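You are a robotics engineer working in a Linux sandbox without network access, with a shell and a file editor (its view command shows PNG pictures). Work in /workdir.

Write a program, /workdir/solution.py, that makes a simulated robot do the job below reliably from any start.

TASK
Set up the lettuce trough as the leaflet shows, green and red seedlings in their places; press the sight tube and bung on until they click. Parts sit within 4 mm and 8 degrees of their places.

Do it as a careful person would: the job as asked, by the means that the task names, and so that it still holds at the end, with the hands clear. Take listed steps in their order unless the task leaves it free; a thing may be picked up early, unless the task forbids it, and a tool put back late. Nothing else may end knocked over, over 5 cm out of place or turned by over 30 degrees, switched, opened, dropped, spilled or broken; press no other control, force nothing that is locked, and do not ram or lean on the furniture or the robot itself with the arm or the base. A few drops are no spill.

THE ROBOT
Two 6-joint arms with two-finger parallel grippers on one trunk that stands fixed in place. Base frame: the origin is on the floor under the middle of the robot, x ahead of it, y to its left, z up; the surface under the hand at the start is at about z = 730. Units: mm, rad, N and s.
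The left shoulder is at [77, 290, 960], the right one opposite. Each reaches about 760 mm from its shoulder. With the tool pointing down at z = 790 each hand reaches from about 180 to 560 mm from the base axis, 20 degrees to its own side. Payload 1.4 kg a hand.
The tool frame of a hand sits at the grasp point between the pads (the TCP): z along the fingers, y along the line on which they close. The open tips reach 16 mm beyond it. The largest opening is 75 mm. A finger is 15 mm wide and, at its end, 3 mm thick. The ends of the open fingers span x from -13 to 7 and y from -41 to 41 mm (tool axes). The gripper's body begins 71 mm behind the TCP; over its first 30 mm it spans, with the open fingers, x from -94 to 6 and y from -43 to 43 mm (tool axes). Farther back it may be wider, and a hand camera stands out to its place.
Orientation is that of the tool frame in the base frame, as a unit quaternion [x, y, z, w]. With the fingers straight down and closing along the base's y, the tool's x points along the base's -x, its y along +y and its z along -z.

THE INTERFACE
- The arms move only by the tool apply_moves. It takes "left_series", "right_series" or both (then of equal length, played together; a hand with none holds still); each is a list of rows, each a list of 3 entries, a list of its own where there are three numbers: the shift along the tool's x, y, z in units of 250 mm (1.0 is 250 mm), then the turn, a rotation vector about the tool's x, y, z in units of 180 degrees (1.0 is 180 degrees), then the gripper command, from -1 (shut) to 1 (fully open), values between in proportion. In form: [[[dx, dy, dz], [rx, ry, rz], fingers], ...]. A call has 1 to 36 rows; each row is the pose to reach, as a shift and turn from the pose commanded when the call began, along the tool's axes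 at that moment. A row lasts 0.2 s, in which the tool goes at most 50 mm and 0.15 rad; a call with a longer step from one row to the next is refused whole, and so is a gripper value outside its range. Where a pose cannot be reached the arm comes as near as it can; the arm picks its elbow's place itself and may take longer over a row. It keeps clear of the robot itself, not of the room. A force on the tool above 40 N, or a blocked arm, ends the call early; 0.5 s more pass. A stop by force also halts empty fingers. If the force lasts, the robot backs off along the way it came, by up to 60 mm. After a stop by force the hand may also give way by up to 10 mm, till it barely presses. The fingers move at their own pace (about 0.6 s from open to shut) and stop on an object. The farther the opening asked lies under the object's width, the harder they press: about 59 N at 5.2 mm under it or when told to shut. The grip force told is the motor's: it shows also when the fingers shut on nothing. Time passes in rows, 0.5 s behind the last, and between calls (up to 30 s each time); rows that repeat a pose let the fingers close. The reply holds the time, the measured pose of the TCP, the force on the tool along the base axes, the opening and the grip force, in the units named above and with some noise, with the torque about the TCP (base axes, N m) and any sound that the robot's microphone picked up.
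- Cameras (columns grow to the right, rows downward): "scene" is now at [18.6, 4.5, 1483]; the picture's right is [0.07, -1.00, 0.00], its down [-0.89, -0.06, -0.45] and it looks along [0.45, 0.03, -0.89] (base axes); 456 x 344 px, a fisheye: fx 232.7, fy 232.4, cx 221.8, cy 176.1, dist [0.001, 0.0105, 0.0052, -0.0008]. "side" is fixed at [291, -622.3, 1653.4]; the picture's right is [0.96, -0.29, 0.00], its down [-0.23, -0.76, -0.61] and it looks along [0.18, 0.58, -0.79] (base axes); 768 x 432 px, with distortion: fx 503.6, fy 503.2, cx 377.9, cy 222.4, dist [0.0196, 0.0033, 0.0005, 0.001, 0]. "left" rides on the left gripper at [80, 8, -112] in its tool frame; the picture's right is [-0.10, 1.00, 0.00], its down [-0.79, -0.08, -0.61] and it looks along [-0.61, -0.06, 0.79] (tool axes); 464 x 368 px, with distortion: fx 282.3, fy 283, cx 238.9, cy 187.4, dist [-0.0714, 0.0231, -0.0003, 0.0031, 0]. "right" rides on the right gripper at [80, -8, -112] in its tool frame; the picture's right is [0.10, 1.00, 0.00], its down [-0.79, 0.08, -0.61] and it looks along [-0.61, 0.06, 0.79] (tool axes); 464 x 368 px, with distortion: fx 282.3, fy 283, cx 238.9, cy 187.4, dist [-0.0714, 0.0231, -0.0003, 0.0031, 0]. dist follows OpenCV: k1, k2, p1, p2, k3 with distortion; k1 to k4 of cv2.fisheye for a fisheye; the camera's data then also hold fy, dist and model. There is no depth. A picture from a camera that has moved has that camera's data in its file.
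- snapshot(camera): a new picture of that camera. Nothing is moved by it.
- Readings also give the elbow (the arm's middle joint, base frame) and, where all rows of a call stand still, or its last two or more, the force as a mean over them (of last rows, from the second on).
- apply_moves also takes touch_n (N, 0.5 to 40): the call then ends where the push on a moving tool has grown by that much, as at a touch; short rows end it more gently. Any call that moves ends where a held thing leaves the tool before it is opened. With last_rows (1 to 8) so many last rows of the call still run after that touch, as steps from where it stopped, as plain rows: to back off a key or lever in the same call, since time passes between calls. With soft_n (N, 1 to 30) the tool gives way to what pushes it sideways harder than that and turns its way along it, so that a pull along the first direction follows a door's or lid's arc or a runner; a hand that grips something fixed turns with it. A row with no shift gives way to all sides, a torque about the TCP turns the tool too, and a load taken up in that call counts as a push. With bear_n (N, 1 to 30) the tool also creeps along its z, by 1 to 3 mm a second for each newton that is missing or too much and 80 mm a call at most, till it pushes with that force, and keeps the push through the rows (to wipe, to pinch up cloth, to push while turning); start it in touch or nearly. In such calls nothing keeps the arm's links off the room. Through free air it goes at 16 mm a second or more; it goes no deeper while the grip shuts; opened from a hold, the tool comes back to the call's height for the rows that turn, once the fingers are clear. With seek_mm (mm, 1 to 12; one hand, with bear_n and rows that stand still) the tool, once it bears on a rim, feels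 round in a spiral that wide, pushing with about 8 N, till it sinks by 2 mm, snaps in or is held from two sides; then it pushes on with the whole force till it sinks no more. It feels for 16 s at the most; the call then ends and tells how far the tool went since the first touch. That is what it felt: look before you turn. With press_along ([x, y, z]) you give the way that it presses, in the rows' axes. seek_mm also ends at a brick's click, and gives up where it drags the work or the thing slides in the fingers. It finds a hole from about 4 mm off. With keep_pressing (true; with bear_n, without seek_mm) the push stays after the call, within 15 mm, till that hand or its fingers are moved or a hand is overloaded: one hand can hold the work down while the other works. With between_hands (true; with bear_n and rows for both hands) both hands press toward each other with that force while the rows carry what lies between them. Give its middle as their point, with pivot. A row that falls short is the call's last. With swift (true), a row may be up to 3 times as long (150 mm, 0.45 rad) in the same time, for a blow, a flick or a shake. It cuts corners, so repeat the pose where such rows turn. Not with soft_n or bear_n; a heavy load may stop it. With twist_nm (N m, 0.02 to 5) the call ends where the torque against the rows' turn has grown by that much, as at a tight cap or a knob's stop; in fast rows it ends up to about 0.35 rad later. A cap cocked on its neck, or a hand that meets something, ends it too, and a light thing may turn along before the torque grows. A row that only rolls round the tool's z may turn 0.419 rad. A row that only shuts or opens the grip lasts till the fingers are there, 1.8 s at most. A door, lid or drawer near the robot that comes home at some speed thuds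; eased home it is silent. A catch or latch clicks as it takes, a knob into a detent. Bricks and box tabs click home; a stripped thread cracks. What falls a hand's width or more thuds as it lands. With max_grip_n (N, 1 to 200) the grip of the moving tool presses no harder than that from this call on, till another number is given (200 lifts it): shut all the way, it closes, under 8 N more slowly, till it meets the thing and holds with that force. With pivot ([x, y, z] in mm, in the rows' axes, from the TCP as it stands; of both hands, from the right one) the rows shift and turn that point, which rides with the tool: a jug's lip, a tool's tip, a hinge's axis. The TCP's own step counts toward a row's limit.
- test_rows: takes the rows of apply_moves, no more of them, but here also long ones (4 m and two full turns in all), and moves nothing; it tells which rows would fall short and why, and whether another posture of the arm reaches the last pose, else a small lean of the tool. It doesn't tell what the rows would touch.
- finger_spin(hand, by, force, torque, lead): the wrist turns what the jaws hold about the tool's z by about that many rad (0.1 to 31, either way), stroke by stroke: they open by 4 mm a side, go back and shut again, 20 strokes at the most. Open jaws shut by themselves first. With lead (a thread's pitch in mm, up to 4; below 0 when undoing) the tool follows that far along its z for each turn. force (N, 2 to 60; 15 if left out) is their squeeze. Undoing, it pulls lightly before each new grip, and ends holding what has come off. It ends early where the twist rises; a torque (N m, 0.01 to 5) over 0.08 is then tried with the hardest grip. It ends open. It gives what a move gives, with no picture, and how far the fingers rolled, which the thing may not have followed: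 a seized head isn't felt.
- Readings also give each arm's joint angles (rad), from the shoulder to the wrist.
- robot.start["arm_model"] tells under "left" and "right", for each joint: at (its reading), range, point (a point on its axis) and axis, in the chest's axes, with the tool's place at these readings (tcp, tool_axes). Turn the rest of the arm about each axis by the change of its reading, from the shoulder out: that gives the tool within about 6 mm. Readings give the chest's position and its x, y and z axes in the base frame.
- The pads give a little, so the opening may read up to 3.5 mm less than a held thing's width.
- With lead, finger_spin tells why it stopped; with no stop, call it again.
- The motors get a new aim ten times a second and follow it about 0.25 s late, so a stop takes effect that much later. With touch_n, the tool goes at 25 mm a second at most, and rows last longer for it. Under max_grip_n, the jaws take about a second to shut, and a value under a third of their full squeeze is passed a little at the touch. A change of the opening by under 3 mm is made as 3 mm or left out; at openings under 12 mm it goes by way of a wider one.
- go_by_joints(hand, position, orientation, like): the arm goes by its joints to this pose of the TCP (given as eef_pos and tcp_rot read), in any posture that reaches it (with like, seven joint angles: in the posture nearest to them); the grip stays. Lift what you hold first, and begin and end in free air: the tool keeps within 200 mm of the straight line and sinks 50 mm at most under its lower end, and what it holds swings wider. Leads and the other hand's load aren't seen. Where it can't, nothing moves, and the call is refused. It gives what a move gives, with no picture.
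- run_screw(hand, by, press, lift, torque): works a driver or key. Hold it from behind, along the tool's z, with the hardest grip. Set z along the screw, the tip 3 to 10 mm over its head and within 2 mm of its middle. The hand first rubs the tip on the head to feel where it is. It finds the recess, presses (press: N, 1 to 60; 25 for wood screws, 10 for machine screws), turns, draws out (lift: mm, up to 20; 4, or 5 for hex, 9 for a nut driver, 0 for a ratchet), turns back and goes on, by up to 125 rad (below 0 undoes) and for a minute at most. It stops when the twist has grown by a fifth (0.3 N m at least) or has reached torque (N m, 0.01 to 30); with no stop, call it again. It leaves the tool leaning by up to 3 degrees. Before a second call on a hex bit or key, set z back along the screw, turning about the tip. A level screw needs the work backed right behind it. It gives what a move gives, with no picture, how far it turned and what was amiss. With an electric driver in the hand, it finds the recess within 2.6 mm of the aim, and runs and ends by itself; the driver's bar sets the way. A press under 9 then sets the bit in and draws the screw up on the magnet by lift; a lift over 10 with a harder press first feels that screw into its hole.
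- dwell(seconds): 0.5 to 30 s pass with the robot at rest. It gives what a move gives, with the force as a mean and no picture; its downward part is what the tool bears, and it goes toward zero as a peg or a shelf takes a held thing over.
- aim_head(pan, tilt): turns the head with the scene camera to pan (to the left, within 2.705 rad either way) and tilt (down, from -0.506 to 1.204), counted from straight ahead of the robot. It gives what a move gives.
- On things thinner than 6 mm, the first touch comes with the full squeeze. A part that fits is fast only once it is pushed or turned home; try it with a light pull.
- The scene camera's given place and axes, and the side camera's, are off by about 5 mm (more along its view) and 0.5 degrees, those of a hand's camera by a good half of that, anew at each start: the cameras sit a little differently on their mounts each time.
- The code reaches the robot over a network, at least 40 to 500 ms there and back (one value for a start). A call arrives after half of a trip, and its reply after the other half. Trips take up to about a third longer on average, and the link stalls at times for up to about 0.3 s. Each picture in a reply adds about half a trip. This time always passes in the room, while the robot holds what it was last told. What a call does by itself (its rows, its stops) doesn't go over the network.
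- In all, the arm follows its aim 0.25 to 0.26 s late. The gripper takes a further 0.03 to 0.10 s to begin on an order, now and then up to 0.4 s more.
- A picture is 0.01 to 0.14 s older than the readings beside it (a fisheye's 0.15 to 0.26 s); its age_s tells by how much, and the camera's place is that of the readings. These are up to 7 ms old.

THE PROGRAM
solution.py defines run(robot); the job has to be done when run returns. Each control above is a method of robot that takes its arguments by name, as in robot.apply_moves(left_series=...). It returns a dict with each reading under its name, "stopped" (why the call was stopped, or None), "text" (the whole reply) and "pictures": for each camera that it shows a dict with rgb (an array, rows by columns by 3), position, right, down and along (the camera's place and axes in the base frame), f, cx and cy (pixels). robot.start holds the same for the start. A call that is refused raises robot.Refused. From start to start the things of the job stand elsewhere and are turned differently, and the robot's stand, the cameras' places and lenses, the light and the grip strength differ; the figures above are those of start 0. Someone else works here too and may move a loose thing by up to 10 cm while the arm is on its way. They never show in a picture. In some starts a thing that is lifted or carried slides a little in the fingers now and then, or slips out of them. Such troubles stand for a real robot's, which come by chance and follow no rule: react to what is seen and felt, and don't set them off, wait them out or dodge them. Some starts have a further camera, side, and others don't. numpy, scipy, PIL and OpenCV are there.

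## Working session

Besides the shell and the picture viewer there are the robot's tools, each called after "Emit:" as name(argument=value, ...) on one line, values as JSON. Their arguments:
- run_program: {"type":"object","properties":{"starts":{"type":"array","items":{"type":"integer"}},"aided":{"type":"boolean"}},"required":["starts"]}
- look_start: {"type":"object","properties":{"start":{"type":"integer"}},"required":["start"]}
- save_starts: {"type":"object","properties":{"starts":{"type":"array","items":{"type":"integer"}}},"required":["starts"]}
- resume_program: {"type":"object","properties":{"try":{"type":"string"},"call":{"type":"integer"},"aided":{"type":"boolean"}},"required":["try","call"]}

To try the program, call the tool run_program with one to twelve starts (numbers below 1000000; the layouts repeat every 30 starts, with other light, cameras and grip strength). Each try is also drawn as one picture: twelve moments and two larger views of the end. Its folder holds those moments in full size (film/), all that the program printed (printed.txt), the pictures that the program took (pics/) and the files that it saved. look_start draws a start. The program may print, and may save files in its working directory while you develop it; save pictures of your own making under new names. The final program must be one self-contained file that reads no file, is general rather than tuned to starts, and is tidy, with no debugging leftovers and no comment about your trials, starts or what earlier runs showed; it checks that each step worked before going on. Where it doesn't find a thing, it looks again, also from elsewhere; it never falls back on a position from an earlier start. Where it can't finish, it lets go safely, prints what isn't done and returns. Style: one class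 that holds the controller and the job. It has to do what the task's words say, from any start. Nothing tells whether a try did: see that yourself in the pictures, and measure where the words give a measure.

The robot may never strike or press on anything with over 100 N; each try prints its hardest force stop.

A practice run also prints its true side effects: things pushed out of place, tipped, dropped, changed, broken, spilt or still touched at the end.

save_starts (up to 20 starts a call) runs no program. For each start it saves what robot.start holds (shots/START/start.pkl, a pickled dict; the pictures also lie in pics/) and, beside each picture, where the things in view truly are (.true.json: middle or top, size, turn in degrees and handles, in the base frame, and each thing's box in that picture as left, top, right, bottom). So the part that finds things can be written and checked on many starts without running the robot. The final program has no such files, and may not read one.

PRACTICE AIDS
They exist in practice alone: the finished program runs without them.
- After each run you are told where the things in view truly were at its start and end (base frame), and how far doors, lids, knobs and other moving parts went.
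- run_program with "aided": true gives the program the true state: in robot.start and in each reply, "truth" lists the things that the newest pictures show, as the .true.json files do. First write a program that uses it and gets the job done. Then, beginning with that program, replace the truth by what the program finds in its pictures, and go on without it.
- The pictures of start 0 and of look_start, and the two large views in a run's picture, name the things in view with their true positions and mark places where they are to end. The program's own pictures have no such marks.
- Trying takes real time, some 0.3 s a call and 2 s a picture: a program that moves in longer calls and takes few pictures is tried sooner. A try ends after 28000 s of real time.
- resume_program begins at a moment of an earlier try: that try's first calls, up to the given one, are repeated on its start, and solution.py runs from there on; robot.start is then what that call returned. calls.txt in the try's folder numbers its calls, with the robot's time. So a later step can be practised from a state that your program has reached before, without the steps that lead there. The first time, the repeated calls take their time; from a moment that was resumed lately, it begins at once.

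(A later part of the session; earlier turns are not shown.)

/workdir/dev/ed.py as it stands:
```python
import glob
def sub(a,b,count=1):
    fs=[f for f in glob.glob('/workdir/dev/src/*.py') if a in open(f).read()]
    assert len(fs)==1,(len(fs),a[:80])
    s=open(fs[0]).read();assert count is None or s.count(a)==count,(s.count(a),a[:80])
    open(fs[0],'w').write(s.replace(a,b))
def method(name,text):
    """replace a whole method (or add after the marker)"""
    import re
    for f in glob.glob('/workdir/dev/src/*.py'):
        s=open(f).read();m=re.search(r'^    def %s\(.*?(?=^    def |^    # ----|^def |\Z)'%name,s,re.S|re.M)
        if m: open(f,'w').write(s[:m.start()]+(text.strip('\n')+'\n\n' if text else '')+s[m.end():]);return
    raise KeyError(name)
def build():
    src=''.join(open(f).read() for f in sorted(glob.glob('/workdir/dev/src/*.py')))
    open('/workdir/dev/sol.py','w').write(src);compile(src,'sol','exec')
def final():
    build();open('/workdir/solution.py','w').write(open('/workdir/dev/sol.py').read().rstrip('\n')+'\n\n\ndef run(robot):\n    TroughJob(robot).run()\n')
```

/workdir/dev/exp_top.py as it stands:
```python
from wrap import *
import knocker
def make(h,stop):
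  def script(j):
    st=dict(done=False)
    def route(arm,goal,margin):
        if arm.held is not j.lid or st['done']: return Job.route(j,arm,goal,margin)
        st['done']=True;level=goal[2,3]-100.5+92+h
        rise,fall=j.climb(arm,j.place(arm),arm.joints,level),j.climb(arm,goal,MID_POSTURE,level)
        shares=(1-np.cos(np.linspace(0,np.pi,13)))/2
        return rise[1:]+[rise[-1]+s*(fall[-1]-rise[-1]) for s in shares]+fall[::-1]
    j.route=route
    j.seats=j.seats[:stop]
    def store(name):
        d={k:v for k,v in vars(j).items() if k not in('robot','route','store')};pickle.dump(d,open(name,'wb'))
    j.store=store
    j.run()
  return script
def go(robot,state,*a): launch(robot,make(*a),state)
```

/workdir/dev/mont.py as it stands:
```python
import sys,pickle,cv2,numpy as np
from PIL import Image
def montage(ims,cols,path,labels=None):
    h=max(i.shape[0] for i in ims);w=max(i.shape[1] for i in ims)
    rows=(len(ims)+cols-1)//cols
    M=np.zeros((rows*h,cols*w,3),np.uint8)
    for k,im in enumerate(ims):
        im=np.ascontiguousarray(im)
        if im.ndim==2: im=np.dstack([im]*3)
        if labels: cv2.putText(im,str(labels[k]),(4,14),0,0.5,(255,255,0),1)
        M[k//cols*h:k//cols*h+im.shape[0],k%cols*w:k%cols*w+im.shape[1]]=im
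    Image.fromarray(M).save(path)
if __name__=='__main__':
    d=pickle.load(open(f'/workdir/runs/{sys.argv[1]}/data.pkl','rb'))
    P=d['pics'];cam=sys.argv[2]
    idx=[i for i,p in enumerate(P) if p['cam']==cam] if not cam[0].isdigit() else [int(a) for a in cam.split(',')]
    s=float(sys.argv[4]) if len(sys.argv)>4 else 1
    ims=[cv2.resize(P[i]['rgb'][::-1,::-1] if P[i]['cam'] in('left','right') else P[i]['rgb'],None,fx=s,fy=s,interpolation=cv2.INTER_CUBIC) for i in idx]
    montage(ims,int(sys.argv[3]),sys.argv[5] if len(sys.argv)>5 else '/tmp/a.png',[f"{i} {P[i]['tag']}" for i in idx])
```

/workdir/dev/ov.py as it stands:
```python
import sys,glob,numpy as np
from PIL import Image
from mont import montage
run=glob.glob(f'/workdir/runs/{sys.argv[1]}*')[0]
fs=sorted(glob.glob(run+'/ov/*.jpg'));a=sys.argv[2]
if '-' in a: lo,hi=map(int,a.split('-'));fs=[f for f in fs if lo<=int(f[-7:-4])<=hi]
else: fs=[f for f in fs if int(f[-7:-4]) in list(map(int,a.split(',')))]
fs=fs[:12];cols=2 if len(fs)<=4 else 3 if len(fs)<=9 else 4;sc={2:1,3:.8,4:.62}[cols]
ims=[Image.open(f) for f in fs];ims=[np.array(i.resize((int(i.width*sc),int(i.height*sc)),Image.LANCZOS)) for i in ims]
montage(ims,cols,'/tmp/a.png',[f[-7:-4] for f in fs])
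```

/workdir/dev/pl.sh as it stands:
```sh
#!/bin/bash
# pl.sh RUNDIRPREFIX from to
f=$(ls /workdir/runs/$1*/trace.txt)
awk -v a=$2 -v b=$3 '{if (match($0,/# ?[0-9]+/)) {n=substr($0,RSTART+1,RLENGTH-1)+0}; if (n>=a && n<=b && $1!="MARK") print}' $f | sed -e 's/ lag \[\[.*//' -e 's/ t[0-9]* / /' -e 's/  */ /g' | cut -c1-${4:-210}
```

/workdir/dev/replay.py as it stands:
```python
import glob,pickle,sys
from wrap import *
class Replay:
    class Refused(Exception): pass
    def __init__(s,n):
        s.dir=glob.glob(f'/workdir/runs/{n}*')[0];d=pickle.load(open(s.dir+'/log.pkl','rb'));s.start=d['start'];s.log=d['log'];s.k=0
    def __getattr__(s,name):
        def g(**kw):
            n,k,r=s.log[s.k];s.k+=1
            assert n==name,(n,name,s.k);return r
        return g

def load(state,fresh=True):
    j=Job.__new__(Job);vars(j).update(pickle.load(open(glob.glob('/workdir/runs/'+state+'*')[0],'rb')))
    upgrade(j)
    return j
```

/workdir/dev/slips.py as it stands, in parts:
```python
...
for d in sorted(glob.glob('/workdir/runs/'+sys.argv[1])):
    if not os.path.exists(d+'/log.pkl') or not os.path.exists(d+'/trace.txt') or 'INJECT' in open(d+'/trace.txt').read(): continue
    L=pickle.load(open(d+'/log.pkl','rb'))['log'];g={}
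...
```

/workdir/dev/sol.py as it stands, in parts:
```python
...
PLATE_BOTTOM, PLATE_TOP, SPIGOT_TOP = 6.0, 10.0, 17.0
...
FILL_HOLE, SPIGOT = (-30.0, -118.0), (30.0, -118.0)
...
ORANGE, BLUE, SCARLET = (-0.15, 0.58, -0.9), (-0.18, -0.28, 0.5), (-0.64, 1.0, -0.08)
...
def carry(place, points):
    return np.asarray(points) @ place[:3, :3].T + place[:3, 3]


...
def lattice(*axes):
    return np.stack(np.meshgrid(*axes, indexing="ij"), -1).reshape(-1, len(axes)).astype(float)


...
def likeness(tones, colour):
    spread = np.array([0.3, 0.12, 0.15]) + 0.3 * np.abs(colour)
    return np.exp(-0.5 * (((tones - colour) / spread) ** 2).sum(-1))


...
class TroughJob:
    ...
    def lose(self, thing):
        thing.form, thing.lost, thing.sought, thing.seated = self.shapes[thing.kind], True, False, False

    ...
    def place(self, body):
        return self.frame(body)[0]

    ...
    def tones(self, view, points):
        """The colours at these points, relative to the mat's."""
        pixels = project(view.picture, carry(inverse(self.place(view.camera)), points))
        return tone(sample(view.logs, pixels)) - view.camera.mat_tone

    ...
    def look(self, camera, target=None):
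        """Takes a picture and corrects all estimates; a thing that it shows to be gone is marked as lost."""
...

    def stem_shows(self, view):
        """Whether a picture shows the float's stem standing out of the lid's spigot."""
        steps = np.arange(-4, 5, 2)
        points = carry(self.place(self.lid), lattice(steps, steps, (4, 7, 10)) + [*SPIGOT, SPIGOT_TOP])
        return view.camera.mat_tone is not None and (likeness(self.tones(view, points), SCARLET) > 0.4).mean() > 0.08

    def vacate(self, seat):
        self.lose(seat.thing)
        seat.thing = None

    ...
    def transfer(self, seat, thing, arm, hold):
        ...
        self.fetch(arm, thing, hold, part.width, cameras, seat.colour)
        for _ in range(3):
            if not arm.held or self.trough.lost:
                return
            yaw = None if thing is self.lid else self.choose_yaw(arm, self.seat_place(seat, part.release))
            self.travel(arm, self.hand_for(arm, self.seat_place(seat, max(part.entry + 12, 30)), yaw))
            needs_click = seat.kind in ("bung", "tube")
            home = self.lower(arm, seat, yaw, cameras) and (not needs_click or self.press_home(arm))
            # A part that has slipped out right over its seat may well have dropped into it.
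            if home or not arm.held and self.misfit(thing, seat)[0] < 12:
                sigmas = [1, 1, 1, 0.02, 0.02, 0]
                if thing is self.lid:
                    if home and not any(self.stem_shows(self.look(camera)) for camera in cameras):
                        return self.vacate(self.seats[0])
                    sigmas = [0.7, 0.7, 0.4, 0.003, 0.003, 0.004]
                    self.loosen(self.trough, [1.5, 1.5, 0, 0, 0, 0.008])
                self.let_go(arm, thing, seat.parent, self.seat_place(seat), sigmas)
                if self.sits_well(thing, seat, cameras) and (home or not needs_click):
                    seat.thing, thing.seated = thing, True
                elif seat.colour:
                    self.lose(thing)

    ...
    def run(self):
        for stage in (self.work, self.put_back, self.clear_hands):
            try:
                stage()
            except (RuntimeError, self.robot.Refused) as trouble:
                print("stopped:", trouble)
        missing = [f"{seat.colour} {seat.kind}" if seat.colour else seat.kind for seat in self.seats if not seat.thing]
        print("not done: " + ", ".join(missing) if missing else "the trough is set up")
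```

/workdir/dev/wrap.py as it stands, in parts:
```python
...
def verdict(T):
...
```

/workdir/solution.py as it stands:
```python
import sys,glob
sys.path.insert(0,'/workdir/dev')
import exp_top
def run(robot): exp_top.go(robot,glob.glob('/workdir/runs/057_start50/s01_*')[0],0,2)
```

```bash
cd /workdir/dev; ./pl.sh 066_start50 44 59 190 | cut -c1-220; python3 ov.py 066_start50 51,52,54,55,57,59
```

```text
#44 slide left off [ 3.4 -2. 10.9] F [1.1, -0.4, 0.5] w 75.0
#45 look right jump [0.5 0.2 0.5] 0.1 trou107:0.63 fing57:0.88 fing70:0.93 | lid true [174. 0. 16.] tilt 0 err [-0.4 0.3 0.5] lean 0.0
#46 look left jump [0.6 0.1 0.5] 0.1 | lid true [174. 0. 16.] tilt 0 err [-0.4 0.3 0.5] lean 0.0
#47 slide left off [ 0.7 -0.3 -0.1] F [0.5, 0.4, -1.1] w 75.0
#48 look right jump [0.6 0.3 0.4] 0.1 trou108:0.60 fing57:0.89 fing70:0.94 | lid true [174. 0. 16.] tilt 0 err [-0.4 0.2 0.5] lean 0.0
#49 look left jump [ 0.7 -0.1 0.1] 0.1 | lid true [174. 0. 16.] tilt 0 err [-0.4 0.2 0.5] lean 0.0
#50 fingers (0, 200) w 69.4 f 57.3
#51 slide left off [ 1.7 -1.3 1.9] F [0.6, 1.1, -3.0] w 69.4
#52 look right jump [0.6 0.3 0.2] 0.1 trou107:0.63 lid50:0.94 cup4:0.50 fing57:0.93 fing70:0.93 | lid true [174. 0. 46.] tilt 0 err [0.2 0.1 0.1] lean 0.1
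#53 look left jump [ 0.8 -0.1 -0.3] 0.1 | lid true [174. 0. 46.] tilt 0 err [ 1. 0. -0.1] lean 0.1
#54 travel left [491.2 24.9 866.1] off [-4.2 4. -6.7] w 69.4
#56 look right jump [0.9 0. 0.5] 0.1 trou82:0.28 floa15:0.20 lid164:0.97 fing41:0.80 fing70:0.96 LOST trough 
#57 look left jump [ 2.1 -0.2 1.4] 0.1 lid173:0.87 
#58 travel left [664.1 21. 795.9] off [ 0.9 -0.7 2.7] w 69.4
#59 look left jump [ 0.6 -0.4 -0.3] 0.1 lid173:0.00 
```

View /tmp/a.png

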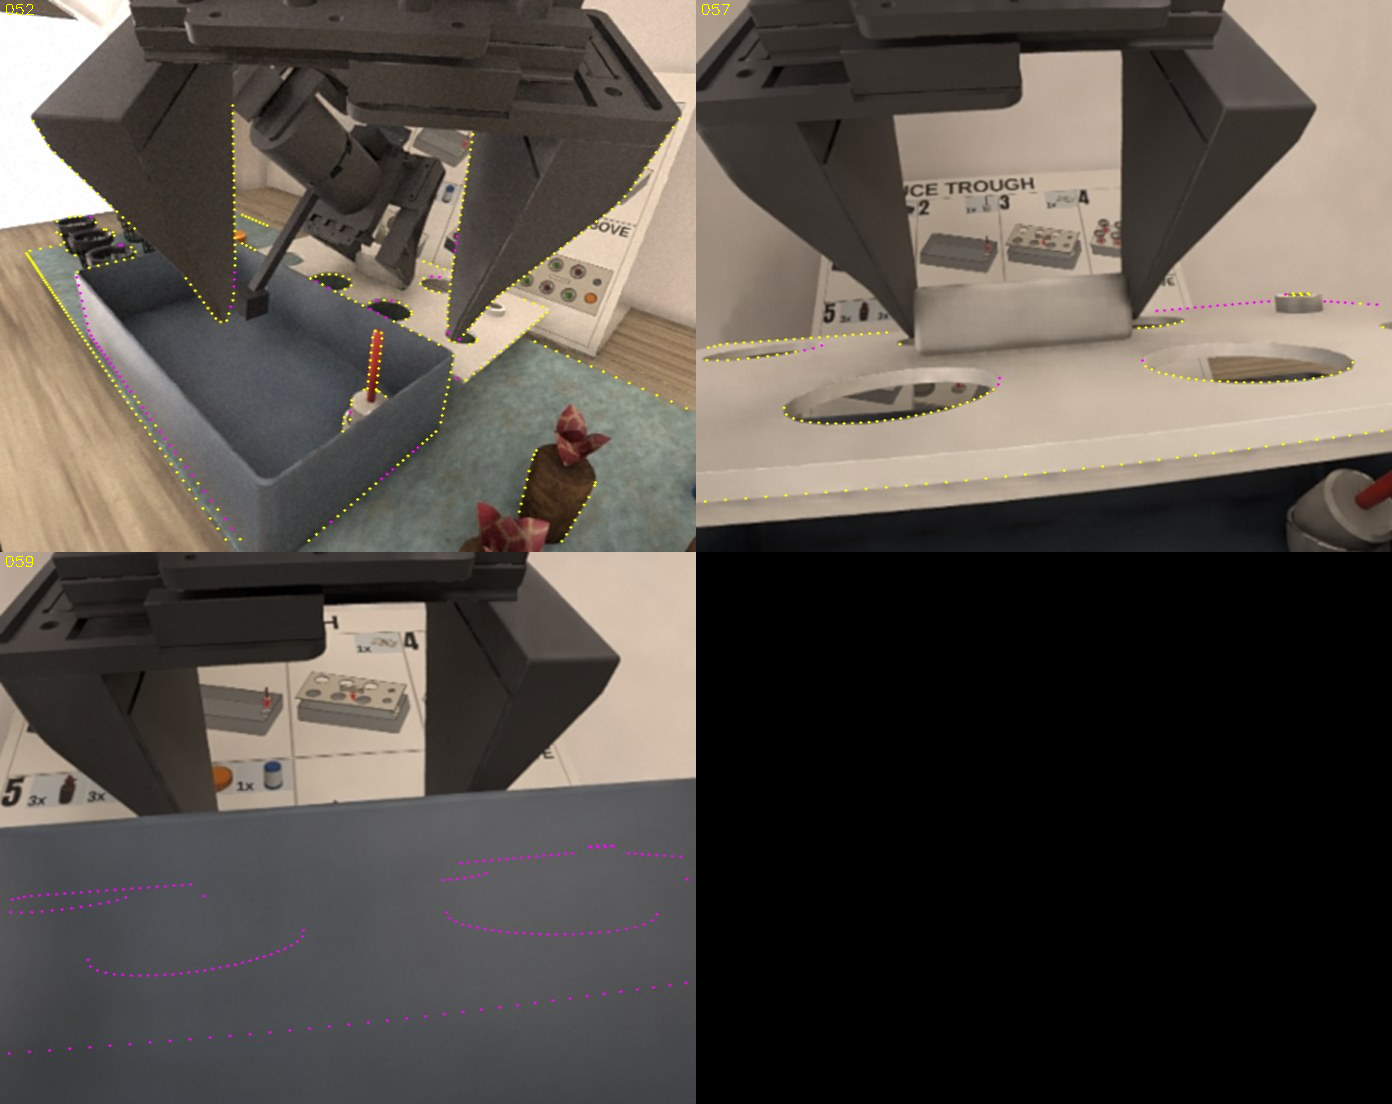

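```bash
cd /workdir/dev; python3 - <<'E'
from ed import *
method('stem_shows','''
    def float_stands(self, cameras):
        """Whether the float's stem shows over the spigot of the lowered lid. If not, the float's step is open again."""
        steps, seat = np.arange(-4, 5, 2), self.seats[0]
        for view in map(self.look, cameras):
            points = carry(self.place(self.lid), lattice(steps, steps, (4, 7, 10)) + [*SPIGOT, SPIGOT_TOP])
            if view.camera.mat_tone is not None and (likeness(self.tones(view, points), SCARLET) > 0.4).mean() > 0.08:
                return True
        self.lose(seat.thing)
        seat.thing = None
        return False
''')
method('vacate','')
sub('''                    if home and not any(self.stem_shows(self.look(camera)) for camera in cameras):
                        return self.vacate(self.seats[0])
''','')
sub('''            # A part that has slipped out right over its seat''','''            if home and thing is self.lid and not self.float_stands(cameras):
                return
            # A part that has slipped out right over its seat''')
build()
E
awk 'length>120' sol.py
cat > t_all.py <<'E'
import glob
from replay import *
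for d in sorted(glob.glob('/workdir/runs/0[3-6]*_start*')):
    if not os.path.exists(d+'/log.pkl') or not glob.glob(d+'/s15_*'): continue
    L=pickle.load(open(d+'/log.pkl','rb'))['log'];T={}
    tr=[r['truth'] for n,k,r in L if 'truth' in r]
    if not tr: continue
    best=max(tr[-12:][::-1],key=len)
    try: v=verdict(tr[-1] if len(tr[-1])>=16 else best)
    except Exception as e: v=repr(e)
    import re
    bad=any(float(a)>3.4 or int(b)>5 for a,b in re.findall(r'([\d.]+)/(\d+)',v))
    print(d[14:],v,'<<<<' if bad else '',[l.strip() for l in open(d+'/trace.txt') if 'not done' in l])
E
python3 t_all.py
```

```text
040_start1 lid 1.0/0 float1 1.0/0 cup6 1.4/0 red3 1.4/0 green3 1.4/0 tube1 0.0/0  []
040_start12 lid 1.4/0 float1 26.6/57 cup6 2.2/0 red3 2.2/0 green3 1.4/0 tube1 1.4/0 <<<< []
040_start13 lid 1.0/0 float1 2.0/0 cup6 1.8/0 red3 1.5/0 green3 2.0/0 tube1 0.5/0  []
040_start2 lid 1.4/0 float1 1.4/0 cup6 1.4/0 red3 2.8/0 green3 2.2/0 tube1 1.0/0  []
040_start3 lid 1.0/0 float1 1.0/0 cup6 2.0/0 red3 2.2/0 green3 2.8/0 tube1 0.0/0  []
040_start5 lid 1.0/0 float1 2.0/0 cup6 1.5/0 red3 2.3/0 green3 1.7/0 tube1 1.1/0  []
040_start6 lid 1.0/0 float1 3.0/0 cup6 2.0/0 red3 2.0/0 green3 1.0/0 tube1 1.4/0  []
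040_start9 lid 1.4/0 float1 1.5/0 cup6 2.0/0 red3 1.8/0 green3 2.3/0 tube1 1.2/0  ['not done: bung']
041_start10 lid 1.4/0 float1 2.0/0 cup6 2.2/0 red3 2.8/0 green3 2.2/0 tube1 0.0/0  []
041_start11 lid 1.4/0 float1 1.2/0 cup6 1.3/0 red3 193.9/0 green3 279.2/86 tube1 0.5/0 <<<< ['not done: seedling', 'not done: seedling']
041_start12 lid 1.0/0 float1 0.0/0 cup6 2.0/0 red3 2.2/0 green3 1.4/0 tube1 1.0/0  []
041_start14 lid 1.0/0 float1 0.5/0 cup6 1.3/0 red3 2.8/0 green3 2.3/0 tube1 0.5/0  []
041_start15 lid 1.4/0 float1 2.1/0 cup6 2.0/0 red3 192.1/0 green3 251.3/86 tube1 1.2/0 <<<< ['not done: seedling', 'not done: seedling']
041_start16 lid 0.0/0 float1 1.0/0 cup6 1.4/0 red3 2.0/0 green3 2.2/0 tube1 1.4/0  []
041_start17 lid 1.4/0 float1 0.7/0 cup6 1.6/0 red3 2.5/0 green3 1.5/0 tube1 0.3/0  []
041_start18 lid 1.0/0 float1 1.0/0 cup6 2.0/0 red3 2.0/0 green3 2.0/0 tube1 0.0/0  []
041_start4 lid 1.4/0 float1 0.5/0 cup6 2.0/0 red3 2.2/0 green3 1.3/0 tube1 1.2/0  []
041_start7 lid 1.0/0 float1 2.2/0 cup6 1.4/0 red3 2.2/0 green3 2.2/0 tube1 0.0/0  []
041_start8 lid 1.4/0 float1 2.2/0 cup6 1.4/0 red3 2.2/0 green3 2.0/0 tube1 0.0/0  []
041_start9 lid 1.4/0 float1 2.2/0 cup6 2.0/0 red3 2.2/0 green3 1.4/0 tube1 1.0/0  []
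046_start11 lid 1.4/0 float1 1.2/0 cup6 1.3/0 red3 1.7/0 green3 2.6/0 tube1 0.5/0  []
047_start21 lid 0.0/0 float1 1.2/0 cup6 1.5/0 red3 3.2/0 green3 1.7/0 tube1 1.1/0  []
047_start22 lid 1.4/0 float1 0.5/0 cup6 1.3/0 red3 1.7/0 green3 2.0/0 tube1 1.1/0  []
047_start23 lid 1.0/0 float1 1.0/0 cup6 1.0/0 red3 2.0/0 green3 1.0/0 tube1 221.4/90 <<<< ['not done: tube']
053_start34 lid 1.4/0 float1 1.8/0 cup6 2.0/0 red3 2.0/0 green3 2.7/0 tube1 1.2/0  []
053_start36 lid 1.4/0 float1 1.8/0 cup6 2.0/0 red3 2.0/0 green3 0.9/0 tube1 1.2/0  []
053_start38 lid 1.0/0 float1 1.4/0 cup6 2.0/0 red3 1.4/0 green3 2.2/0 tube1 1.0/0  []
053_start45 lid 0.0/0 float1 0.0/0 cup6 1.4/0 red3 2.2/0 green3 1.4/0 tube1 0.0/0  []
057_start46 lid 1.4/0 float1 3.2/0 cup6 1.0/0 red3 2.0/0 green3 2.2/0 tube1 1.0/0  []
057_start47 lid 1.0/0 float1 1.4/0 cup6 1.4/0 red3 2.2/0 green3 1.0/0 tube1 1.0/0  []
057_start48 lid 1.0/0 float1 1.0/0 cup6 2.2/0 red3 2.2/0 green3 3.6/0 tube1 0.0/0 <<<< []
057_start49 lid 1.4/0 float1 2.2/0 cup6 1.4/0 red3 1.4/0 green3 2.2/0 tube1 1.0/0  []
057_start50 lid 1.0/0 float1 27.5/57 cup6 2.2/0 red3 2.2/0 green3 2.2/0 tube1 1.4/0 <<<< []
057_start51 lid 0.0/0 float1 2.0/0 cup6 2.3/0 red3 2.5/0 green3 3.6/0 tube1 0.5/0 <<<< []
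057_start52 lid 1.4/0 float1 2.0/0 cup6 2.0/0 red3 3.4/0 green3 2.0/0 tube1 1.1/0  []
057_start53 lid 1.4/0 float1 1.0/0 cup6 1.4/0 red3 2.2/0 green3 2.8/0 tube1 1.0/0  []
```

```bash
cd /workdir/dev; python3 -c "from ed import *;final()"; cp ../solution.py bak/solution_v3.py; python3 -m pyflakes ../solution.py; wc -l ../solution.py
```

```text
1589 ../solution.py
python3.13: No module named pyflakes
```

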